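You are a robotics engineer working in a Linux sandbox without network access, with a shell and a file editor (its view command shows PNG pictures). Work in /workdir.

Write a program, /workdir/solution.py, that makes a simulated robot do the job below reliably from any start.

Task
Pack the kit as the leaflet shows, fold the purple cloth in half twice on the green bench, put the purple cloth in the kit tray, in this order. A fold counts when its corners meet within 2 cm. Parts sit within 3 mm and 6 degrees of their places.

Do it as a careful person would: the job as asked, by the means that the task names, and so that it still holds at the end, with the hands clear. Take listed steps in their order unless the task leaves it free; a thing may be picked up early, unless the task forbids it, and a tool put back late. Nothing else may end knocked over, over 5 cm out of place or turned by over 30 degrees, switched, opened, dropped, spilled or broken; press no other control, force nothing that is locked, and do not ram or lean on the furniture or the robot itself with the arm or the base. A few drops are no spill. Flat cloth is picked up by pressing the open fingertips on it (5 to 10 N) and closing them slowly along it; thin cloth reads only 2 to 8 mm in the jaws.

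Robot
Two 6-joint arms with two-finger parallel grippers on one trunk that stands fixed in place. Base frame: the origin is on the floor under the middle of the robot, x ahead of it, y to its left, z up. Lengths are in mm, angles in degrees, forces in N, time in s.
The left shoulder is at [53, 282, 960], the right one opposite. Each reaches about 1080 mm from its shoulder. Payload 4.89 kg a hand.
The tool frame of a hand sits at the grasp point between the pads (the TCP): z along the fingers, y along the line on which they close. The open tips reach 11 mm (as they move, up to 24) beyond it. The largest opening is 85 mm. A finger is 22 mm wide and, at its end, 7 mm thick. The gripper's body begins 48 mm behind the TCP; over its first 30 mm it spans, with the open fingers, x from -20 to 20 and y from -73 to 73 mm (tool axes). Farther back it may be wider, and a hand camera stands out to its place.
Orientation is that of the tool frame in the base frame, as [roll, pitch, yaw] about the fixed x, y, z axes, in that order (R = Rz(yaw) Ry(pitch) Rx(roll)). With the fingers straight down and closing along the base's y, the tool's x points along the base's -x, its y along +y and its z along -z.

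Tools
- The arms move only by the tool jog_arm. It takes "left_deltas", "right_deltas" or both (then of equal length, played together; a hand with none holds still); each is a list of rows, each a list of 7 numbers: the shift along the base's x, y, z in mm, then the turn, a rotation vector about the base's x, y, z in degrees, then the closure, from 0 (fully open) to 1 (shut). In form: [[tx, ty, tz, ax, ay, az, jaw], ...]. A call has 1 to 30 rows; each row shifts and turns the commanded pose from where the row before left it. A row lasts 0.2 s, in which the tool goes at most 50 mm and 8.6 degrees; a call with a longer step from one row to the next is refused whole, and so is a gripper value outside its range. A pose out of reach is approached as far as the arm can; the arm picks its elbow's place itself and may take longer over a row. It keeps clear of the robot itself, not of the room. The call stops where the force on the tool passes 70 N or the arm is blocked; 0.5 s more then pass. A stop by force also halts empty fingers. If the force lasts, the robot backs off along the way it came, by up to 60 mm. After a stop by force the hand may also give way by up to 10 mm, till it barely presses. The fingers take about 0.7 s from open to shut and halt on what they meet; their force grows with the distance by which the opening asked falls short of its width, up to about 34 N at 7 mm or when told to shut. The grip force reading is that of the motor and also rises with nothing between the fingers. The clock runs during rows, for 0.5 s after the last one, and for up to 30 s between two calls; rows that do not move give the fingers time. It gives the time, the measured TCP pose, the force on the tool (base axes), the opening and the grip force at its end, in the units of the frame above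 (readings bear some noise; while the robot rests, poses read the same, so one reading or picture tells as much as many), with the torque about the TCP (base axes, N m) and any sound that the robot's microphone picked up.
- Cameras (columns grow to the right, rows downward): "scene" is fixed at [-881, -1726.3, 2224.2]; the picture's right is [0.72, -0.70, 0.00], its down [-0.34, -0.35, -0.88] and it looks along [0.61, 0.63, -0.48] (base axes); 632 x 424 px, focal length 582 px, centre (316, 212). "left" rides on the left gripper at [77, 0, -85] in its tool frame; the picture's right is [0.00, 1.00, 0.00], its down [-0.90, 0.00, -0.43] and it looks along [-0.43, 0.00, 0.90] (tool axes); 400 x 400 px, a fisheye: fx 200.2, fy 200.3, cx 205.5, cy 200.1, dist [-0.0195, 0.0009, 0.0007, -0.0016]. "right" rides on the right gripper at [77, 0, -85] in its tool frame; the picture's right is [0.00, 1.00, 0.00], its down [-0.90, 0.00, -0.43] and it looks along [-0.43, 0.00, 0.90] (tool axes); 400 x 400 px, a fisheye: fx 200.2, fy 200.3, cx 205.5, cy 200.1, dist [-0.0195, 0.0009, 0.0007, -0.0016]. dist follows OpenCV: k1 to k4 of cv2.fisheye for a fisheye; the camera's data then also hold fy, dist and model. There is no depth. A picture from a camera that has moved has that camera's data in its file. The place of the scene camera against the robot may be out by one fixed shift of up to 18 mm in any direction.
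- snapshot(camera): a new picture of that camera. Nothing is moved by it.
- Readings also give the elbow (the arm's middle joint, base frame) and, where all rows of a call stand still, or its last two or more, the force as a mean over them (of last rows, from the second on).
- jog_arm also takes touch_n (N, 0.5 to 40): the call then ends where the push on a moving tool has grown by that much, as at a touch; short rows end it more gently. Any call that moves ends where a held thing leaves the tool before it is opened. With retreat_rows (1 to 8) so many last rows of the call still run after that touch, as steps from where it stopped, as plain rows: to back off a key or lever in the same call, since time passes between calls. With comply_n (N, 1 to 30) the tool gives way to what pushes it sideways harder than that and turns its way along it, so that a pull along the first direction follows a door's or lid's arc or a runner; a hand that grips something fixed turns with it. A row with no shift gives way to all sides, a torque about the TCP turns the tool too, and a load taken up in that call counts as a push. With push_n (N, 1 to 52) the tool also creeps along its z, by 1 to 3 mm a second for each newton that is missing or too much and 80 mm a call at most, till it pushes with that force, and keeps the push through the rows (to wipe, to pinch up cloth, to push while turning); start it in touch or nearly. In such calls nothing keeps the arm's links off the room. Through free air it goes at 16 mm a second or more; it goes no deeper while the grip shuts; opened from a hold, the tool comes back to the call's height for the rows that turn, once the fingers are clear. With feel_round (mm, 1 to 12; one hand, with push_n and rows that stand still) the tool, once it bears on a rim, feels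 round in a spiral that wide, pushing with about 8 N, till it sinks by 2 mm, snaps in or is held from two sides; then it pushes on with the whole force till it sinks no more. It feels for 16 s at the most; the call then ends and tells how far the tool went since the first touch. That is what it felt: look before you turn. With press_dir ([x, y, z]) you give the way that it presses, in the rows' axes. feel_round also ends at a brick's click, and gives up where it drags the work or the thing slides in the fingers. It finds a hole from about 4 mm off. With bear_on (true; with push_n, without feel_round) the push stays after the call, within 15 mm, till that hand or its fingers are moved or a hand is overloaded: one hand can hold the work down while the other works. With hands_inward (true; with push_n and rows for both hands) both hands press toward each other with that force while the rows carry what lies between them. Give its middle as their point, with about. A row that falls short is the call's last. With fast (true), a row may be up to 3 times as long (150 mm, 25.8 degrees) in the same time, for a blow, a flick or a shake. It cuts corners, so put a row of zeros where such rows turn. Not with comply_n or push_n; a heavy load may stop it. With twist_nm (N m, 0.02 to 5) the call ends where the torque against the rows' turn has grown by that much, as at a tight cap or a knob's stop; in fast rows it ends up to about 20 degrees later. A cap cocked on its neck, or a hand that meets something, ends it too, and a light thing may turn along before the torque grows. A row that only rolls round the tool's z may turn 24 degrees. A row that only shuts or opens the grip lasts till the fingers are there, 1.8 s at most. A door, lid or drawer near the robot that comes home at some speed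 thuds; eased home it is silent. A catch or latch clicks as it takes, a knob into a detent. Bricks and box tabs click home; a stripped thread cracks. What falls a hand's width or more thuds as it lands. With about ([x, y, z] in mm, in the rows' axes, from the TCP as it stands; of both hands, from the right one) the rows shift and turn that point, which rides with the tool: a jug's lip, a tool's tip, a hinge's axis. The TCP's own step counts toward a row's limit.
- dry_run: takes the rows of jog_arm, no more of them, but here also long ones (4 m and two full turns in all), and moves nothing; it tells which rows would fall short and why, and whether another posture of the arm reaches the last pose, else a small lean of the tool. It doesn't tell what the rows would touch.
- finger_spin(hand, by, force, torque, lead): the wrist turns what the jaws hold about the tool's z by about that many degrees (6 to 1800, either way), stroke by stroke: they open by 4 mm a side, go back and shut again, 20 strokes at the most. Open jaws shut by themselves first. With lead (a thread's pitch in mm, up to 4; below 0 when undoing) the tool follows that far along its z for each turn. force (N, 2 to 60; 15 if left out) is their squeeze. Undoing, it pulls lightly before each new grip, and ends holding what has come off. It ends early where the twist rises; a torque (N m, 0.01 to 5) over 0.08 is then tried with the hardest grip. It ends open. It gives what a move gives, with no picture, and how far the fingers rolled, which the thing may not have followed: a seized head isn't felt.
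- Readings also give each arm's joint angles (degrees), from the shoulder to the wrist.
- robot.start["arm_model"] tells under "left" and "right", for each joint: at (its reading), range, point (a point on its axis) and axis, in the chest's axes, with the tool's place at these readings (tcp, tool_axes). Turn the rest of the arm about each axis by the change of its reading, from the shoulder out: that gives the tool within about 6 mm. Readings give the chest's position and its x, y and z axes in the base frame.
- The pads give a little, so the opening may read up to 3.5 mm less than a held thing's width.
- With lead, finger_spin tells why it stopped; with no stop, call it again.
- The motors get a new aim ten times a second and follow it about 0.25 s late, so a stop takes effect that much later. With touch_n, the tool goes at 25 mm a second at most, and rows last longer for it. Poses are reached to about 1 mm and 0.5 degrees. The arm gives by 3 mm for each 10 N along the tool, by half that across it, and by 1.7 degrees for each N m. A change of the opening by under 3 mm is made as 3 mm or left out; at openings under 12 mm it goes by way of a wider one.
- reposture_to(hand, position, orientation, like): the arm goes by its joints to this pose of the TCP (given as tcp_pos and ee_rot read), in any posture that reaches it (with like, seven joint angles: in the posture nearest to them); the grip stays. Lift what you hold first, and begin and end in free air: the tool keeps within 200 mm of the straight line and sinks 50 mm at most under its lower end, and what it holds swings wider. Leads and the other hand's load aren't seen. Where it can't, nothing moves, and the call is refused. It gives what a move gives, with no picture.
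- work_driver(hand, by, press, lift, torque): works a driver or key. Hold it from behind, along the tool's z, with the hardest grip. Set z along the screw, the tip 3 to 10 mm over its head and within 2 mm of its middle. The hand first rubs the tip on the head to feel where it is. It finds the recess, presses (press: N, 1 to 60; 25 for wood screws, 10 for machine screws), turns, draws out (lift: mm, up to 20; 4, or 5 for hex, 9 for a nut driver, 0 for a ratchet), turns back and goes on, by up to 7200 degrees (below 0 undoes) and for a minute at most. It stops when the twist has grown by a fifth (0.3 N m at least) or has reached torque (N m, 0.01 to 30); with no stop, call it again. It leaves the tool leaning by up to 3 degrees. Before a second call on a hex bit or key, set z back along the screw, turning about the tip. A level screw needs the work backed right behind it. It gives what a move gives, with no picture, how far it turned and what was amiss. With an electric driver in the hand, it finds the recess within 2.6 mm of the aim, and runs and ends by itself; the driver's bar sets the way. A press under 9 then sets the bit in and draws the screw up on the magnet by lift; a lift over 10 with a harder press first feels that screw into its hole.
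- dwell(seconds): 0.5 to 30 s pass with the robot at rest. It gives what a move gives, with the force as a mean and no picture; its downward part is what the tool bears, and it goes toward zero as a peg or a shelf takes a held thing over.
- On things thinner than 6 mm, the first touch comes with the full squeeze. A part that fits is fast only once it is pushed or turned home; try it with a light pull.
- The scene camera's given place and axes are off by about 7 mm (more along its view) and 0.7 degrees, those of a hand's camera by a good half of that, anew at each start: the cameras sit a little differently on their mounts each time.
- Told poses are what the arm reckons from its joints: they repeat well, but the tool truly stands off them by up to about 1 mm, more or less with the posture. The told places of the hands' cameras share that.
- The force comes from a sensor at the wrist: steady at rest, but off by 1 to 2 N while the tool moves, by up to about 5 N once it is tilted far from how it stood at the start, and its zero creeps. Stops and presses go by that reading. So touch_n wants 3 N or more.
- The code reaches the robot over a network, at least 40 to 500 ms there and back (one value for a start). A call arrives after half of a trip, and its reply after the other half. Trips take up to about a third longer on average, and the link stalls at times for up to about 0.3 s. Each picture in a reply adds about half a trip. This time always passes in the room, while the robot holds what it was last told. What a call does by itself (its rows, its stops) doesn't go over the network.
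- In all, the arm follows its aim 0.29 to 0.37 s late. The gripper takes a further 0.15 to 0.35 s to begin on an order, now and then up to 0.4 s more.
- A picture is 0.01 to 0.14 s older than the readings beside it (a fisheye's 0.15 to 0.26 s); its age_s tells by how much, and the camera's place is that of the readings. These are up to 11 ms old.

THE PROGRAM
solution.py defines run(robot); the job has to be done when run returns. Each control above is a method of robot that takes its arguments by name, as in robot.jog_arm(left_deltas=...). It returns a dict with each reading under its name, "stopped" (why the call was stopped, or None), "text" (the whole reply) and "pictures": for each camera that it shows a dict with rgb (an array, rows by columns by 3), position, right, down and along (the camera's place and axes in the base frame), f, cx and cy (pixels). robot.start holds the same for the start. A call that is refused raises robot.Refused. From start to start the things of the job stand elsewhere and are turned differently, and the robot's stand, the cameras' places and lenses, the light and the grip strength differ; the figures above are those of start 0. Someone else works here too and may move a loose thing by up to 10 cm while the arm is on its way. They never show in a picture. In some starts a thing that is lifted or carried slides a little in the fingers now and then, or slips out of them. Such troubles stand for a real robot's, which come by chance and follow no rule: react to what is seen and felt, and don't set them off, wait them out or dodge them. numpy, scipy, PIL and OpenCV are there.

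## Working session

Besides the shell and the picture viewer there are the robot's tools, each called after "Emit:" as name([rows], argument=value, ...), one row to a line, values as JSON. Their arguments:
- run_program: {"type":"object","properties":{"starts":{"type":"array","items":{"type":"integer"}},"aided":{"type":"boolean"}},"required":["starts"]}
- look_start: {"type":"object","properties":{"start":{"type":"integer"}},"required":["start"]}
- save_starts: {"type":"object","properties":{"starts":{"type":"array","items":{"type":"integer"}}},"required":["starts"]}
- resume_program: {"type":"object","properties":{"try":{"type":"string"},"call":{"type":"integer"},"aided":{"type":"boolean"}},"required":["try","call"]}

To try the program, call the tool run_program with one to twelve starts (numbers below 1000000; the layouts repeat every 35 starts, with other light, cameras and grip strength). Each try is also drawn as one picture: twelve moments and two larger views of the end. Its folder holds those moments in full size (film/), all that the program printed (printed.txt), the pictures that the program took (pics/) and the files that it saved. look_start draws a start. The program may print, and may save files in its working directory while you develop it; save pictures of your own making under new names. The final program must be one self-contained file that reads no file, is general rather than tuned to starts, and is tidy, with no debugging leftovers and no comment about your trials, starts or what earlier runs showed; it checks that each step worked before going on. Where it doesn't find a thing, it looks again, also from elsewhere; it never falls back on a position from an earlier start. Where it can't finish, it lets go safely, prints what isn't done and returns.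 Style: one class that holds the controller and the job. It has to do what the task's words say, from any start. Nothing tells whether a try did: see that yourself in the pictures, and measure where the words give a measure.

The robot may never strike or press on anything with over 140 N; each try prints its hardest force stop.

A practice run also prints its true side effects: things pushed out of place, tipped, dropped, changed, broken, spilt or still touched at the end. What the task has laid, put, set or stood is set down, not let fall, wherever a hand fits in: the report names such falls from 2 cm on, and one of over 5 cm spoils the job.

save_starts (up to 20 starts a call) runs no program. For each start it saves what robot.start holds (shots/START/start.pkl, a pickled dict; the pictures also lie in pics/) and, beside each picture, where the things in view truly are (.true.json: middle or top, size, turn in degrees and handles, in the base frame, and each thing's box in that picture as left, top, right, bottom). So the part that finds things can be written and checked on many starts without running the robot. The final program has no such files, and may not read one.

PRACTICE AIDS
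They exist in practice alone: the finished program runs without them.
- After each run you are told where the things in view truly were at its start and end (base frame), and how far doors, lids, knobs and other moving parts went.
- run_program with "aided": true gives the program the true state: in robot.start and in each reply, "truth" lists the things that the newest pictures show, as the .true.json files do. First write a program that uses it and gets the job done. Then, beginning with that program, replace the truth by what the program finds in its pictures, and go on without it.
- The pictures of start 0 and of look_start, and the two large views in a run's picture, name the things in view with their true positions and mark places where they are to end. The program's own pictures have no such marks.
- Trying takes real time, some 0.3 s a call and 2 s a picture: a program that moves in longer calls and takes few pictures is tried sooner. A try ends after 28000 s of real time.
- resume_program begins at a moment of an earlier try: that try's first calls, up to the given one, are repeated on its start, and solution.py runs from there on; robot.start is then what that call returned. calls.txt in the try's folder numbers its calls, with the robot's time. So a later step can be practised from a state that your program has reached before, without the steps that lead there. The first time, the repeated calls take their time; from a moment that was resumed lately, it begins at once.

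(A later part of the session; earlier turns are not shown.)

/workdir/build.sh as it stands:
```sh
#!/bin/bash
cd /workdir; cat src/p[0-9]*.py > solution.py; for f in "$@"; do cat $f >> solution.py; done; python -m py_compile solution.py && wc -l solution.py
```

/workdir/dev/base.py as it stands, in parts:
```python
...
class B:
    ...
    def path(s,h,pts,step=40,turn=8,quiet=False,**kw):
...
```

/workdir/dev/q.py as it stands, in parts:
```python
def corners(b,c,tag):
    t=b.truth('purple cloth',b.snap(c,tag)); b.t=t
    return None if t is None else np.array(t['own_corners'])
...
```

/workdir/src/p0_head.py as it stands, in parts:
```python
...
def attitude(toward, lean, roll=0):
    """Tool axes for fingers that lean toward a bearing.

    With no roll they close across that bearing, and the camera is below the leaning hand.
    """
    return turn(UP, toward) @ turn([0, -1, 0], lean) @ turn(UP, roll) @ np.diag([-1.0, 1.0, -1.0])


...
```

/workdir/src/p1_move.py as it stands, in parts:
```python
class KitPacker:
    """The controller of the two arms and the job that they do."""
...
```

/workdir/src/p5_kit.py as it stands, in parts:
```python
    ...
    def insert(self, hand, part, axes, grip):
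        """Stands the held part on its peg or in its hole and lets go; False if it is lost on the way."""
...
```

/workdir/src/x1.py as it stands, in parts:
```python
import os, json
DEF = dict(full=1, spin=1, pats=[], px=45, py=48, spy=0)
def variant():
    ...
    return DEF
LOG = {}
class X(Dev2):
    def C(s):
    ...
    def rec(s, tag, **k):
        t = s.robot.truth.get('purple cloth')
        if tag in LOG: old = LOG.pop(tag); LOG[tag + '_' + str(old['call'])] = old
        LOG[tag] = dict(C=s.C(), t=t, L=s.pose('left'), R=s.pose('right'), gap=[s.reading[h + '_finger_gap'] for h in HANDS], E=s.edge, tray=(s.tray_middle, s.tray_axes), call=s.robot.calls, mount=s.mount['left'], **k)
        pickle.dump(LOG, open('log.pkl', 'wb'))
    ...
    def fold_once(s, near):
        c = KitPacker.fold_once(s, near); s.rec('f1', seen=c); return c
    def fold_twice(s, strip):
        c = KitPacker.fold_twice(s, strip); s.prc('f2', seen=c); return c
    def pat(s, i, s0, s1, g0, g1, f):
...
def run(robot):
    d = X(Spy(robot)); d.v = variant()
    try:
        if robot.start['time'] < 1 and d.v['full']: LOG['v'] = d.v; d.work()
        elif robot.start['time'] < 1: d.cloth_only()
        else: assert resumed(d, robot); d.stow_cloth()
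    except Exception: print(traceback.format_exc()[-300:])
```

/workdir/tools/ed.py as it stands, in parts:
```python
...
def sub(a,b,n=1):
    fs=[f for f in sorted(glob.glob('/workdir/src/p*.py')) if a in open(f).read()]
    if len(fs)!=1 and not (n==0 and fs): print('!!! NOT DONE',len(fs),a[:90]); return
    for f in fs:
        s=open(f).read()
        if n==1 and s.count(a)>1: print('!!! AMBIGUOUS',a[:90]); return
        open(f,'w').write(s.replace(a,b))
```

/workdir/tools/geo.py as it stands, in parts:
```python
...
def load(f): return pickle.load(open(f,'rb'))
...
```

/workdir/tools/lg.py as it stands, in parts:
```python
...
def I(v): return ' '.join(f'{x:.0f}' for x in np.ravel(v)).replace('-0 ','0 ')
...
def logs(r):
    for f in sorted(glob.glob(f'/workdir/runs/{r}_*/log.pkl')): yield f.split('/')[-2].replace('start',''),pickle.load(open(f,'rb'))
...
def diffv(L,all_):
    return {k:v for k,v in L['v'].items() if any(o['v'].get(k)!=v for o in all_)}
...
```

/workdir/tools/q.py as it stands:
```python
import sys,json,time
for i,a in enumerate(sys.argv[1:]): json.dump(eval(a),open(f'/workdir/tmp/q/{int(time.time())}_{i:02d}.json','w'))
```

```bash
cd /workdir; cat > tmp/u1.py <<'E'
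import sys; sys.path.insert(0,'tools')
from lg import *
for r in sys.argv[1:]:
  for n,L in logs(r):
    o=[n, 'spy' if L.get('v',{}).get('spy') else '']
    last=None
    for k in ('flat','halfleft','top1','down1','f1','flap','took','up','laid','f2'):
        if k in L and L[k]['C'] is not None:
            C=L[k]['C']
            if last is not None and np.allclose(C,last): continue
            last=C
            if k in('flat','halfleft'): o+=[k,I(C[0]-C[3]),'/',I(C[1]-C[2]),'|']
            else: o+=[k,I(C[0]-C[3]),'/',I(C[1]-C[2]),'|']
    print(*o)
E
python tmp/u1.py 067; for f in runs/0[3-6]*/log.pkl; do python - <<E
import pickle
L=pickle.load(open("$f",'rb'))
if L.get('v',{}).get('spy'): print("$f",end=' ')
E
done
```

```text
067_1  flat -248 77 0 / -244 78 -1 | halfleft -213 62 0 / -217 63 -1 | top1 -15 -1 -6 / -15 -5 -11 | down1 -1 -6 0 / 1 -8 -3 | f1 -1 -6 0 / 2 -8 -3 | flap 1 -1 5 / 7 3 -3 | took 3 -1 4 / 7 3 -3 | up 0 -1 1 / 8 2 -3 | laid 3 0 0 / 7 3 -3 | f2 3 -1 -1 / 8 3 -1 |
067_19  flat -259 -3 0 / -260 -5 0 | halfleft -222 -6 0 / -227 -6 0 | top1 -13 -4 -5 / -4 -5 -9 | down1 1 -5 0 / 4 -6 -2 | f1 1 -4 0 / 4 -6 -2 | flap 1 0 3 / 6 3 -1 | took 2 0 3 / 6 3 -1 | up 0 -2 1 / 7 2 -2 | laid 4 0 1 / 6 2 -2 | f2 3 -1 -1 / 7 2 -1 |
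067_31  flat -255 36 0 / -257 36 0 | halfleft -220 27 0 / -226 27 0 | top1 -13 -3 -5 / -11 -5 -8 | down1 1 -5 0 / 1 -8 -2 | f1 1 -6 0 / 1 -8 -2 | flap 1 1 4 / 7 2 -1 | took 2 1 4 / 8 2 -1 | up 0 -1 2 / 8 1 -2 | laid 4 1 2 / 8 2 -2 | f2 3 0 0 / 8 2 -1 |
067_55  flat -258 -5 0 / -260 -7 0 | halfleft -222 -5 0 / -228 -5 0 | top1 -23 -8 -6 / -16 -9 -7 | down1 3 -6 0 / 2 -9 -2 | f1 2 -5 0 / 2 -9 -2 | flap 1 2 5 / 9 2 -2 | took 2 1 4 / 9 1 -2 | up -1 -1 1 / 9 1 -2 | laid 3 0 2 / 9 1 -3 | f2 -3 6 1 / 9 2 -1 |
067_79  flat -259 -7 0 / -261 -7 0 | halfleft -223 -7 0 / -227 -8 0 | top1 -15 -5 -5 / -27 -8 -8 | down1 2 -5 0 / 3 -7 -2 | f1 1 -4 0 / 4 -7 -2 | flap 1 0 4 / 7 3 -2 | took 2 0 4 / 7 3 -2 | up 0 -1 2 / 7 2 -2 | laid 4 0 1 / 8 2 -2 | f2 2 1 0 / 7 2 -1 |
067_8  flat -259 -3 0 / -260 -5 0 | halfleft -222 -5 0 / -226 -6 0 | top1 -7 -3 -5 / -18 -9 -8 | down1 3 -5 0 / 6 -10 -2 | f1 4 -5 0 / 6 -9 -2 | flap 7 8 5 / 11 5 -1 | took -3 7 5 / 11 5 -1 | up -4 7 6 / 11 5 -2 | laid 0 7 8 / 10 4 -2 | f2 -3 12 3 / 10 5 -1 |
067_80  flat -259 -2 0 / -260 -4 0 | halfleft -222 -5 0 / -228 -6 0 | top1 -11 -4 -6 / -12 -9 -8 | down1 3 -4 0 / 5 -9 -2 | f1 2 -4 0 / 5 -9 -2 | flap 5 4 5 / 9 4 -2 | took 0 3 4 / 9 3 -2 | up -2 3 2 / 10 3 -2 | laid 0 2 3 / 9 3 -2 | f2 1 0 0 / 9 4 -1 |
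067_81  flat -257 -5 0 / -260 -6 0 | halfleft -222 -7 0 / -227 -8 0 | top1 -12 -6 -4 / -19 -8 -9 | down1 3 -5 0 / 4 -6 -2 | f1 3 -6 0 / 2 -6 -1 | flap 1 0 4 / 7 2 -1 | took 2 -1 4 / 8 2 -1 | up 1 -2 1 / 8 2 -2 | laid 4 0 1 / 8 2 -2 | f2 2 0 -1 / 8 2 -1 |
067_82  flat -255 36 0 / -257 37 0 | halfleft -219 29 0 / -224 29 0 | top1 -7 -5 -5 / -13 -6 -5 | down1 1 -7 0 / 0 -7 -1 | f1 2 -7 0 / 0 -7 -1 | flap 4 0 4 / 8 1 -1 | took 1 2 5 / 8 2 -1 | up -1 2 0 / 9 0 -1 | laid 0 1 2 / 8 2 -2 | f2 -1 -2 1 / 7 2 -1 |
067_83  flat -258 -4 0 / -260 -5 0 | halfleft -222 -7 0 / -227 -7 0 | top1 -14 -5 -6 / -16 -8 -7 | down1 3 -6 0 / 2 -7 -2 | f1 3 -6 0 / 1 -7 -2 | flap 2 1 5 / 8 1 -2 | took 2 0 5 / 8 2 -2 | up 0 -1 1 / 8 1 -2 | laid 3 -1 1 / 8 1 -2 | f2 0 -1 1 / 8 1 -1 |
067_84  flat -259 -6 0 / -259 -8 0 | halfleft -221 -10 0 / -227 -11 0 | top1 -4 -4 -6 / -12 -9 -8 | down1 3 -6 0 / 6 -10 -2 | f1 3 -6 0 / 6 -9 -2 | flap 1 3 6 / 9 4 -2 | took 1 2 5 / 9 4 -1 | up -1 2 0 / 9 4 -2 | laid -1 2 3 / 10 4 -2 | f2 3 -1 0 / 10 4 -1 |
067_85  flat -257 -7 0 / -260 -11 0 | halfleft -222 -10 0 / -226 -9 0 | top1 -12 -5 -4 / -34 -7 -10 | down1 -1 -5 -1 / 3 -6 -2 | f1 -1 -5 -1 / 4 -5 -2 | flap 1 0 4 / 6 3 -1 | took 3 0 3 / 6 3 -2 | up 1 -2 1 / 7 2 -2 | laid 4 -1 1 / 7 2 -2 | f2 1 -1 0 / 6 3 -1 |
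runs/055_start8/log.pkl 
```

```bash
cd /workdir; cp -r src keep/src_067; cat tools/ed.py; PYTHONPATH=tools python - <<'E'
from ed import sub
sub('''attitude(yaw - 90, 8)),
                     "right": (corners[[1, 2]].mean(0) + 14 * left + 1.5 * ahead, attitude(yaw + 90, lean, 180))}''',
'''attitude(yaw - 90 + self.v['pl'], 8)),
                     "right": (corners[[1, 2]].mean(0) + 14 * left + self.v['ra'] * ahead, attitude(yaw + 90 + self.v['pr'], lean, 180))}''')
E
sed -i 's/^DEF = dict(full=1,/DEF = dict(pl=0, pr=0, ra=1.5, stop="", full=1,/' src/x1.py
python - <<'E'
s=open('/workdir/src/x1.py').read()
s=s.replace("c = KitPacker.fold_once(s, near); s.rec('f1', seen=c); return c","c = KitPacker.fold_once(s, near); s.rec('f1', seen=c)\n        if s.v['stop'] == 'f1': raise Done()\n        return c")
s=s.replace("LOG = {}","LOG = {}\nclass Done(Exception): pass")
s=s.replace("    except Exception: print(traceback.format_exc()[-300:])","    except Done: pass\n    except Exception: print(traceback.format_exc()[-300:])")
open('/workdir/src/x1.py','w').write(s)
E
./build.sh src/dbg.py src/x1.py; ls tmp/q; python tools/q.py $(for i in 1 2 3; do for p in 8 16 -8; do echo "dict(full=0,stop='f1',pl=$p,pr=$p)"; done; done); ls tmp/q | wc -l
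```

```text
import glob
def sub(a,b,n=1):
    fs=[f for f in sorted(glob.glob('/workdir/src/p*.py')) if a in open(f).read()]
    if len(fs)!=1 and not (n==0 and fs): print('!!! NOT DONE',len(fs),a[:90]); return
    for f in fs:
        s=open(f).read()
        if n==1 and s.count(a)>1: print('!!! AMBIGUOUS',a[:90]); return
        open(f,'w').write(s.replace(a,b))
1621 solution.py
9
```

Emit:
run_program(starts=[19,54,89,80,115,150,84,119,154], aided=true)

```text
start 19: the program ran to its end; ended at 193 s after 98 calls; force stops 0; side effects: none; picture: runs/068_start19/film.png
truly, at the start (base frame, mm): kit tray middle [794.0, 153.0, 769.0], turned -89.0 degrees; short black spool middle [906.0, -82.0, 766.0], turned -172.0 degrees; short red spool middle [666.0, -83.0, 766.0], turned 117.0 degrees; short teal spool middle [812.0, -11.0, 766.0], turned -9.0 degrees; short purple spool middle [735.0, -158.0, 766.0], turned 8.0 degrees; short white spool middle [835.0, -136.0, 766.0], turned 156.0 degrees; yellow bead tube middle [717.0, -101.0, 768.0], turned 90.0 degrees; pink bead tube middle [649.0, -212.0, 768.0], turned -147.0 degrees; blue bead tube middle [745.0, -23.0, 768.0], turned -159.0 degrees; orange bead tube middle [877.0, -223.0, 768.0], turned 124.0 degrees; green bead tube middle [896.0, -8.0, 768.0], turned -170.0 degrees; purple cloth middle [820.0, 468.0, 741.0], its own corners [[729.0, 640.0, 741.0], [651.0, 392.0, 741.0], [900.0, 307.0, 741.0], [979.0, 555.0, 741.0]], 100% lying open; green bench top [875.0, 360.0, 740.0], turned -90.0 degrees; kit tray top [735.0, 152.0, 745.0], turned -89.0 degrees
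truly, at the end (base frame, mm): kit tray middle [794.0, 153.0, 769.0], turned -89.0 degrees; short black spool middle [906.0, -82.0, 766.0], turned -172.0 degrees; short red spool middle [666.0, -83.0, 766.0], turned 117.0 degrees; short teal spool middle [812.0, -11.0, 766.0], turned -9.0 degrees; short purple spool middle [735.0, -158.0, 766.0], turned 8.0 degrees; short white spool middle [835.0, -136.0, 766.0], turned 156.0 degrees; yellow bead tube middle [717.0, -101.0, 768.0], turned 90.0 degrees; pink bead tube middle [649.0, -212.0, 768.0], turned -147.0 degrees; blue bead tube middle [745.0, -23.0, 768.0], turned -159.0 degrees; orange bead tube middle [877.0, -223.0, 768.0], turned 124.0 degrees; green bead tube middle [896.0, -8.0, 768.0], turned -170.0 degrees; purple cloth middle [726.0, 462.0, 741.0], its own corners [[594.0, 324.0, 741.0], [843.0, 321.0, 741.0], [851.0, 584.0, 741.0], [598.0, 589.0, 741.0]], 100% lying open; green bench top [875.0, 360.0, 740.0], turned -90.0 degrees; kit tray top [735.0, 152.0, 745.0], turned -89.0 degrees
#54 REACH #55 REACH                           ~~~~~~~~~~~~~~^^^^^^
  File "solution.py", line 1586, in fold_once
    c = KitPacker.fold_once(s, near); s.rec('f1', seen=c)
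  File "solution.py", line 1221, in fold_once
    raise Failure("the cloth cannot be pinched up")
<run_path>.Failure: the cloth cannot be pinched up

start 54: the program ran to its end; ended at 129 s after 73 calls; force stops 0; side effects: none; picture: runs/068_start54/film.png
truly, at the start (base frame, mm): kit tray middle [794.0, 153.0, 769.0], turned -89.0 degrees; short black spool middle [906.0, -82.0, 766.0], turned -172.0 degrees; short red spool middle [666.0, -83.0, 766.0], turned 117.0 degrees; short teal spool middle [812.0, -11.0, 766.0], turned -9.0 degrees; short purple spool middle [735.0, -158.0, 766.0], turned 8.0 degrees; short white spool middle [835.0, -136.0, 766.0], turned 156.0 degrees; yellow bead tube middle [717.0, -101.0, 768.0], turned 90.0 degrees; pink bead tube middle [649.0, -212.0, 768.0], turned -147.0 degrees; blue bead tube middle [745.0, -23.0, 768.0], turned -159.0 degrees; orange bead tube middle [877.0, -223.0, 768.0], turned 124.0 degrees; green bead tube middle [896.0, -8.0, 768.0], turned -170.0 degrees; purple cloth middle [820.0, 468.0, 741.0], its own corners [[729.0, 640.0, 741.0], [651.0, 392.0, 741.0], [900.0, 307.0, 741.0], [979.0, 555.0, 741.0]], 100% lying open; green bench top [875.0, 360.0, 740.0], turned -90.0 degrees; kit tray top [735.0, 152.0, 745.0], turned -89.0 degrees
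truly, at the end (base frame, mm): kit tray middle [794.0, 153.0, 769.0], turned -89.0 degrees; short black spool middle [906.0, -82.0, 766.0], turned -172.0 degrees; short red spool middle [666.0, -83.0, 766.0], turned 117.0 degrees; short teal spool middle [812.0, -11.0, 766.0], turned -9.0 degrees; short purple spool middle [735.0, -158.0, 766.0], turned 8.0 degrees; short white spool middle [835.0, -136.0, 766.0], turned 156.0 degrees; yellow bead tube middle [717.0, -101.0, 768.0], turned 90.0 degrees; pink bead tube middle [649.0, -212.0, 768.0], turned -147.0 degrees; blue bead tube middle [745.0, -23.0, 768.0], turned -159.0 degrees; orange bead tube middle [877.0, -223.0, 768.0], turned 124.0 degrees; green bead tube middle [896.0, -8.0, 768.0], turned -170.0 degrees; purple cloth middle [679.0, 444.0, 742.0], its own corners [[742.0, 304.0, 741.0], [739.0, 308.0, 743.0], [740.0, 571.0, 742.0], [739.0, 569.0, 741.0]], 53% lying open; green bench top [875.0, 360.0, 740.0], turned -90.0 degrees; kit tray top [735.0, 152.0, 745.0], turned -89.0 degrees

start 89: the program ran to its end; ended at 250 s after 157 calls; force stops 0; side effects: none; picture: runs/068_start89/film.png
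truly, at the start (base frame, mm): kit tray middle [794.0, 153.0, 769.0], turned -89.0 degrees; short black spool middle [906.0, -82.0, 766.0], turned -172.0 degrees; short red spool middle [666.0, -83.0, 766.0], turned 117.0 degrees; short teal spool middle [812.0, -11.0, 766.0], turned -9.0 degrees; short purple spool middle [735.0, -158.0, 766.0], turned 8.0 degrees; short white spool middle [835.0, -136.0, 766.0], turned 156.0 degrees; yellow bead tube middle [717.0, -101.0, 768.0], turned 90.0 degrees; pink bead tube middle [649.0, -212.0, 768.0], turned -147.0 degrees; blue bead tube middle [745.0, -23.0, 768.0], turned -159.0 degrees; orange bead tube middle [877.0, -223.0, 768.0], turned 124.0 degrees; green bead tube middle [896.0, -8.0, 768.0], turned -170.0 degrees; purple cloth middle [820.0, 468.0, 741.0], its own corners [[729.0, 640.0, 741.0], [651.0, 392.0, 741.0], [900.0, 307.0, 741.0], [979.0, 555.0, 741.0]], 100% lying open; green bench top [875.0, 360.0, 740.0], turned -90.0 degrees; kit tray top [735.0, 152.0, 745.0], turned -89.0 degrees
truly, at the end (base frame, mm): kit tray middle [794.0, 153.0, 769.0], turned -89.0 degrees; short black spool middle [906.0, -82.0, 766.0], turned -172.0 degrees; short red spool middle [666.0, -83.0, 766.0], turned 117.0 degrees; short teal spool middle [812.0, -11.0, 766.0], turned -9.0 degrees; short purple spool middle [735.0, -158.0, 766.0], turned 8.0 degrees; short white spool middle [835.0, -136.0, 766.0], turned 156.0 degrees; yellow bead tube middle [717.0, -101.0, 768.0], turned 90.0 degrees; pink bead tube middle [649.0, -212.0, 768.0], turned -147.0 degrees; blue bead tube middle [745.0, -23.0, 768.0], turned -159.0 degrees; orange bead tube middle [877.0, -223.0, 768.0], turned 124.0 degrees; green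 bead tube middle [896.0, -8.0, 768.0], turned -170.0 degrees; purple cloth middle [733.0, 462.0, 741.0], its own corners [[611.0, 314.0, 741.0], [860.0, 334.0, 741.0], [844.0, 598.0, 741.0], [604.0, 578.0, 741.0]], 99% lying open; green bench top [875.0, 360.0, 740.0], turned -90.0 degrees; kit tray top [735.0, 152.0, 745.0], turned -89.0 degrees
 #69 ridge [245, 265, 251, 262]  #106 ridge [236, 265, 253, 264]  #124 ridge [247, 265, 256, 263]                           ~~~~~~~~~~~~~~^^^^^^
  File "solution.py", line 1586, in fold_once
    c = KitPacker.fold_once(s, near); s.rec('f1', seen=c)
  File "solution.py", line 1221, in fold_once
    raise Failure("the cloth cannot be pinched up")
<run_path>.Failure: the cloth cannot be pinched up

start 80: the program ran to its end; ended at 125 s after 61 calls; force stops 0; side effects: none; picture: runs/068_start80/film.png
truly, at the start (base frame, mm): kit tray middle [791.0, 38.0, 769.0], turned -93.0 degrees; short black spool middle [895.0, -338.0, 766.0], turned 108.0 degrees; short red spool middle [867.0, -175.0, 766.0], turned 143.0 degrees; short teal spool middle [695.0, -344.0, 766.0], turned 77.0 degrees; short purple spool middle [648.0, -268.0, 766.0], turned 132.0 degrees; short white spool middle [841.0, -240.0, 766.0], turned 33.0 degrees; yellow bead tube middle [751.0, -342.0, 768.0], turned 59.0 degrees; pink bead tube middle [799.0, -136.0, 768.0], turned 101.0 degrees; blue bead tube middle [728.0, -138.0, 768.0], turned -158.0 degrees; orange bead tube middle [622.0, -151.0, 768.0], turned 170.0 degrees; green bead tube middle [780.0, -206.0, 768.0], turned 111.0 degrees; purple cloth middle [824.0, 363.0, 741.0], its own corners [[697.0, 511.0, 741.0], [677.0, 252.0, 741.0], [939.0, 225.0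, 741.0], [960.0, 484.0, 741.0]], 100% lying open; green bench top [875.0, 260.0, 740.0], turned -90.0 degrees; kit tray top [732.0, 41.0, 745.0], turned -93.0 degrees
truly, at the end (base frame, mm): kit tray middle [791.0, 38.0, 769.0], turned -93.0 degrees; short black spool middle [895.0, -338.0, 766.0], turned 108.0 degrees; short red spool middle [867.0, -175.0, 766.0], turned 143.0 degrees; short teal spool middle [695.0, -344.0, 766.0], turned 77.0 degrees; short purple spool middle [648.0, -268.0, 766.0], turned 132.0 degrees; short white spool middle [841.0, -240.0, 766.0], turned 33.0 degrees; yellow bead tube middle [751.0, -342.0, 768.0], turned 59.0 degrees; pink bead tube middle [799.0, -136.0, 768.0], turned 101.0 degrees; blue bead tube middle [728.0, -138.0, 768.0], turned -158.0 degrees; orange bead tube middle [622.0, -151.0, 768.0], turned 170.0 degrees; green bead tube middle [780.0, -206.0, 768.0], turned 111.0 degrees; purple cloth middle [673.0, 313.0, 743.0], its own corners [[740.0, 173.0, 741.0], [737.0, 182.0, 742.0], [734.0, 445.0, 741.0], [724.0, 435.0, 741.0]], 55% lying open; green bench top [875.0, 260.0, 740.0], turned -90.0 degrees; kit tray top [732.0, 41.0, 745.0], turned -93.0 degrees

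start 115: the program ran to its end; ended at 220 s after 133 calls; force stops 0; side effects: none; picture: runs/068_start115/film.png
truly, at the start (base frame, mm): kit tray middle [791.0, 38.0, 769.0], turned -93.0 degrees; short black spool middle [895.0, -338.0, 766.0], turned 108.0 degrees; short red spool middle [867.0, -174.0, 766.0], turned 144.0 degrees; short teal spool middle [696.0, -343.0, 766.0], turned 77.0 degrees; short purple spool middle [648.0, -268.0, 766.0], turned 132.0 degrees; short white spool middle [841.0, -240.0, 766.0], turned 33.0 degrees; yellow bead tube middle [751.0, -342.0, 768.0], turned 59.0 degrees; pink bead tube middle [799.0, -136.0, 768.0], turned 101.0 degrees; blue bead tube middle [728.0, -137.0, 768.0], turned -158.0 degrees; orange bead tube middle [622.0, -151.0, 768.0], turned 170.0 degrees; green bead tube middle [781.0, -206.0, 768.0], turned 111.0 degrees; purple cloth middle [824.0, 364.0, 741.0], its own corners [[697.0, 511.0, 741.0], [676.0, 252.0, 741.0], [939.0, 226.0, 741.0], [960.0, 484.0, 741.0]], 100% lying open; green bench top [875.0, 260.0, 740.0], turned -90.0 degrees; kit tray top [732.0, 41.0, 745.0], turned -93.0 degrees
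truly, at the end (base frame, mm): kit tray middle [791.0, 38.0, 769.0], turned -93.0 degrees; short black spool middle [895.0, -338.0, 766.0], turned 108.0 degrees; short red spool middle [867.0, -174.0, 766.0], turned 144.0 degrees; short teal spool middle [696.0, -343.0, 766.0], turned 77.0 degrees; short purple spool middle [648.0, -268.0, 766.0], turned 132.0 degrees; short white spool middle [841.0, -240.0, 766.0], turned 33.0 degrees; yellow bead tube middle [751.0, -342.0, 768.0], turned 59.0 degrees; pink bead tube middle [799.0, -136.0, 768.0], turned 101.0 degrees; blue bead tube middle [728.0, -137.0, 768.0], turned -158.0 degrees; orange bead tube middle [622.0, -151.0, 768.0], turned 170.0 degrees; green bead tube middle [781.0, -206.0, 768.0], turned 111.0 degrees; purple cloth middle [732.0, 306.0, 741.0], its own corners [[609.0, 165.0, 741.0], [848.0, 167.0, 741.0], [857.0, 430.0, 741.0], [600.0, 429.0, 741.0]], 99% lying open; green bench top [875.0, 260.0, 740.0], turned -90.0 degrees; kit tray top [732.0, 41.0, 745.0], turned -93.0 degrees
 #62 ridge [255, 263, 245, 262]  #99 ridge [256, 263, 234, 260]                           ~~~~~~~~~~~~~~^^^^^^
  File "solution.py", line 1586, in fold_once
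    c = KitPacker.fold_once(s, near); s.rec('f1', seen=c)
  File "solution.py", line 1221, in fold_once
    raise Failure("the cloth cannot be pinched up")
<run_path>.Failure: the cloth cannot be pinched up

start 150: the program ran to its end; ended at 106 s after 62 calls; force stops 0; side effects: none; picture: runs/068_start150/film.png
truly, at the start (base frame, mm): kit tray middle [791.0, 38.0, 769.0], turned -93.0 degrees; short black spool middle [895.0, -338.0, 766.0], turned 108.0 degrees; short red spool middle [867.0, -175.0, 766.0], turned 143.0 degrees; short teal spool middle [695.0, -344.0, 766.0], turned 77.0 degrees; short purple spool middle [648.0, -268.0, 766.0], turned 132.0 degrees; short white spool middle [841.0, -240.0, 766.0], turned 33.0 degrees; yellow bead tube middle [751.0, -342.0, 768.0], turned 59.0 degrees; pink bead tube middle [799.0, -136.0, 768.0], turned 101.0 degrees; blue bead tube middle [728.0, -138.0, 768.0], turned -158.0 degrees; orange bead tube middle [622.0, -151.0, 768.0], turned 170.0 degrees; green bead tube middle [780.0, -206.0, 768.0], turned 111.0 degrees; purple cloth middle [824.0, 363.0, 741.0], its own corners [[697.0, 511.0, 741.0], [677.0, 252.0, 741.0], [939.0, 225.0, 741.0], [960.0, 484.0, 741.0]], 100% lying open; green bench top [875.0, 260.0, 740.0], turned -90.0 degrees; kit tray top [732.0, 41.0, 745.0], turned -93.0 degrees
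truly, at the end (base frame, mm): kit tray middle [791.0, 38.0, 769.0], turned -93.0 degrees; short black spool middle [895.0, -338.0, 766.0], turned 108.0 degrees; short red spool middle [867.0, -175.0, 766.0], turned 143.0 degrees; short teal spool middle [695.0, -344.0, 766.0], turned 77.0 degrees; short purple spool middle [648.0, -268.0, 766.0], turned 132.0 degrees; short white spool middle [841.0, -240.0, 766.0], turned 33.0 degrees; yellow bead tube middle [751.0, -342.0, 768.0], turned 59.0 degrees; pink bead tube middle [799.0, -136.0, 768.0], turned 101.0 degrees; blue bead tube middle [728.0, -138.0, 768.0], turned -158.0 degrees; orange bead tube middle [622.0, -151.0, 768.0], turned 170.0 degrees; green bead tube middle [780.0, -206.0, 768.0], turned 111.0 degrees; purple cloth middle [676.0, 316.0, 742.0], its own corners [[738.0, 170.0, 741.0], [732.0, 183.0, 743.0], [737.0, 446.0, 741.0], [739.0, 435.0, 741.0]], 53% lying open; green bench top [875.0, 260.0, 740.0], turned -90.0 degrees; kit tray top [732.0, 41.0, 745.0], turned -93.0 degrees

start 84: the program ran to its end; ended at 127 s after 65 calls; force stops 0; side effects: none; picture: runs/068_start84/film.png
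truly, at the start (base frame, mm): kit tray middle [772.0, 44.0, 769.0], turned -100.0 degrees; short black spool middle [847.0, -203.0, 766.0], turned 176.0 degrees; short red spool middle [694.0, -265.0, 766.0], turned 50.0 degrees; short teal spool middle [904.0, -302.0, 766.0], turned -45.0 degrees; short purple spool middle [842.0, -143.0, 766.0], turned -133.0 degrees; short white spool middle [654.0, -327.0, 766.0], turned 8.0 degrees; yellow bead tube middle [749.0, -264.0, 768.0], turned 109.0 degrees; pink bead tube middle [798.0, -281.0, 768.0], turned -26.0 degrees; blue bead tube middle [760.0, -161.0, 768.0], turned -152.0 degrees; orange bead tube middle [675.0, -194.0, 768.0], turned 180.0 degrees; green bead tube middle [748.0, -218.0, 768.0], turned -75.0 degrees; purple cloth middle [783.0, 332.0, 741.0], its own corners [[637.0, 463.0, 741.0], [650.0, 203.0, 741.0], [914.0, 210.0, 741.0], [902.0, 470.0, 741.0]], 100% lying open; green bench top [875.0, 260.0, 740.0], turned -90.0 degrees; kit tray top [714.0, 54.0, 745.0], turned -100.0 degrees
truly, at the end (base frame, mm): kit tray middle [772.0, 44.0, 769.0], turned -100.0 degrees; short black spool middle [847.0, -203.0, 766.0], turned 176.0 degrees; short red spool middle [694.0, -265.0, 766.0], turned 50.0 degrees; short teal spool middle [904.0, -302.0, 766.0], turned -45.0 degrees; short purple spool middle [842.0, -143.0, 766.0], turned -133.0 degrees; short white spool middle [654.0, -327.0, 766.0], turned 8.0 degrees; yellow bead tube middle [749.0, -264.0, 768.0], turned 109.0 degrees; pink bead tube middle [798.0, -281.0, 768.0], turned -26.0 degrees; blue bead tube middle [760.0, -161.0, 768.0], turned -152.0 degrees; orange bead tube middle [675.0, -194.0, 768.0], turned 180.0 degrees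; green bead tube middle [748.0, -218.0, 768.0], turned -75.0 degrees; purple cloth middle [676.0, 329.0, 742.0], its own corners [[740.0, 190.0, 741.0], [736.0, 193.0, 743.0], [739.0, 452.0, 741.0], [737.0, 455.0, 741.0]], 54% lying open; green bench top [875.0, 260.0, 740.0], turned -90.0 degrees; kit tray top [714.0, 54.0, 745.0], turned -100.0 degrees

start 119: the program ran to its end; ended at 116 s after 65 calls; force stops 0; side effects: none; picture: runs/068_start119/film.png
truly, at the start (base frame, mm): kit tray middle [772.0, 44.0, 769.0], turned -100.0 degrees; short black spool middle [847.0, -203.0, 766.0], turned 176.0 degrees; short red spool middle [694.0, -265.0, 766.0], turned 50.0 degrees; short teal spool middle [904.0, -302.0, 766.0], turned -45.0 degrees; short purple spool middle [842.0, -143.0, 766.0], turned -133.0 degrees; short white spool middle [654.0, -327.0, 766.0], turned 8.0 degrees; yellow bead tube middle [749.0, -264.0, 768.0], turned 109.0 degrees; pink bead tube middle [798.0, -281.0, 768.0], turned -26.0 degrees; blue bead tube middle [760.0, -161.0, 768.0], turned -152.0 degrees; orange bead tube middle [675.0, -194.0, 768.0], turned 180.0 degrees; green bead tube middle [748.0, -218.0, 768.0], turned -75.0 degrees; purple cloth middle [783.0, 332.0, 741.0], its own corners [[637.0, 463.0, 741.0], [650.0, 203.0, 741.0], [914.0, 210.0, 741.0], [902.0, 470.0, 741.0]], 100% lying open; green bench top [875.0, 260.0, 740.0], turned -90.0 degrees; kit tray top [714.0, 54.0, 745.0], turned -100.0 degrees
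truly, at the end (base frame, mm): kit tray middle [772.0, 44.0, 769.0], turned -100.0 degrees; short black spool middle [847.0, -203.0, 766.0], turned 176.0 degrees; short red spool middle [694.0, -265.0, 766.0], turned 50.0 degrees; short teal spool middle [904.0, -302.0, 766.0], turned -45.0 degrees; short purple spool middle [842.0, -143.0, 766.0], turned -133.0 degrees; short white spool middle [654.0, -327.0, 766.0], turned 8.0 degrees; yellow bead tube middle [749.0, -264.0, 768.0], turned 109.0 degrees; pink bead tube middle [798.0, -281.0, 768.0], turned -26.0 degrees; blue bead tube middle [760.0, -161.0, 768.0], turned -152.0 degrees; orange bead tube middle [675.0, -194.0, 768.0], turned 180.0 degrees; green bead tube middle [748.0, -218.0, 768.0], turned -75.0 degrees; purple cloth middle [676.0, 327.0, 742.0], its own corners [[740.0, 189.0, 741.0], [736.0, 189.0, 743.0], [736.0, 451.0, 741.0], [733.0, 454.0, 741.0]], 54% lying open; green bench top [875.0, 260.0, 740.0], turned -90.0 degrees; kit tray top [714.0, 54.0, 745.0], turned -100.0 degrees

start 154: the program ran to its end; ended at 121 s after 65 calls; force stops 0; side effects: none; picture: runs/068_start154/film.png
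truly, at the start (base frame, mm): kit tray middle [772.0, 44.0, 769.0], turned -100.0 degrees; short black spool middle [847.0, -203.0, 766.0], turned 176.0 degrees; short red spool middle [694.0, -265.0, 766.0], turned 50.0 degrees; short teal spool middle [904.0, -302.0, 766.0], turned -45.0 degrees; short purple spool middle [842.0, -143.0, 766.0], turned -133.0 degrees; short white spool middle [654.0, -327.0, 766.0], turned 8.0 degrees; yellow bead tube middle [749.0, -264.0, 768.0], turned 109.0 degrees; pink bead tube middle [798.0, -281.0, 768.0], turned -26.0 degrees; blue bead tube middle [760.0, -161.0, 768.0], turned -152.0 degrees; orange bead tube middle [675.0, -194.0, 768.0], turned 180.0 degrees; green bead tube middle [748.0, -218.0, 768.0], turned -75.0 degrees; purple cloth middle [783.0, 332.0, 741.0], its own corners [[637.0, 463.0, 741.0], [650.0, 203.0, 741.0], [914.0, 210.0, 741.0], [902.0, 470.0, 741.0]], 100% lying open; green bench top [875.0, 260.0, 740.0], turned -90.0 degrees; kit tray top [714.0, 54.0, 745.0], turned -100.0 degrees
truly, at the end (base frame, mm): kit tray middle [772.0, 44.0, 769.0], turned -100.0 degrees; short black spool middle [847.0, -203.0, 766.0], turned 176.0 degrees; short red spool middle [694.0, -265.0, 766.0], turned 50.0 degrees; short teal spool middle [904.0, -302.0, 766.0], turned -45.0 degrees; short purple spool middle [842.0, -143.0, 766.0], turned -133.0 degrees; short white spool middle [654.0, -327.0, 766.0], turned 8.0 degrees; yellow bead tube middle [749.0, -264.0, 768.0], turned 109.0 degrees; pink bead tube middle [798.0, -281.0, 768.0], turned -26.0 degrees; blue bead tube middle [760.0, -161.0, 768.0], turned -152.0 degrees; orange bead tube middle [675.0, -194.0, 768.0], turned 180.0 degrees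; green bead tube middle [748.0, -218.0, 768.0], turned -75.0 degrees; purple cloth middle [676.0, 325.0, 742.0], its own corners [[743.0, 187.0, 741.0], [740.0, 191.0, 743.0], [735.0, 450.0, 741.0], [734.0, 452.0, 741.0]], 54% lying open; green bench top [875.0, 260.0, 740.0], turned -90.0 degrees; kit tray top [714.0, 54.0, 745.0], turned -100.0 degrees
```

```bash
cd /workdir; cat > tmp/u2.py <<'E'
import sys; sys.path.insert(0,'tools')
from lg import *
A=[x for r in sys.argv[1:] for x in logs(r)]
for n,L in A:
    o=[n,str(diffv(L,[l for _,l in A])).replace("'",'').replace(': ','=')]
    ks=sorted([k for k in L if k.startswith('half')],key=lambda k:L[k]['call'])
    o+=['half',' '.join(k[4]+f"{L[k]['uneven']:.0f}" for k in ks)]
    if 'f1' in L: C=L['f1']['C']; o+=['f1',I((C[0]-C[3])[:2]),'/',I((C[1]-C[2])[:2])]
    print(*o)
E
python tmp/u2.py 068
```

```text
068_115 {pl=16, pr=16} half l2 r-7 l4 r-10 l2 r-10
068_119 {pl=16, pr=16} half l-1 r-1 f1 -3 3 / 4 0
068_150 {pl=-8, pr=-8} half l-2 r1 f1 2 -11 / 6 -13
068_154 {pl=8, pr=8} half l0 r-1 f1 -1 2 / 3 -4
068_19 {pl=16, pr=16} half l3 r-12
068_54 {pl=8, pr=8} half l-0 r2 f1 -1 -2 / 3 -4
068_80 {pl=-8, pr=-8} half l-2 r3 f1 -10 -10 / 3 -9
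068_84 {pl=8, pr=8} half l-1 r-5 f1 -2 3 / 4 -3
068_89 {pl=-8, pr=-8} half l-2 r9 l-5 r11 l-5 r10
```

```bash
cd /workdir; rm -f tmp/q/*; sed -i 's/^DEF = dict(pl=0, pr=0, ra=1.5, stop="", full=1,/DEF = dict(pl=4, pr=7, ra=0, stop="", full=0,/' src/x1.py; ./build.sh src/dbg.py src/x1.py
```

```text
1621 solution.py
```

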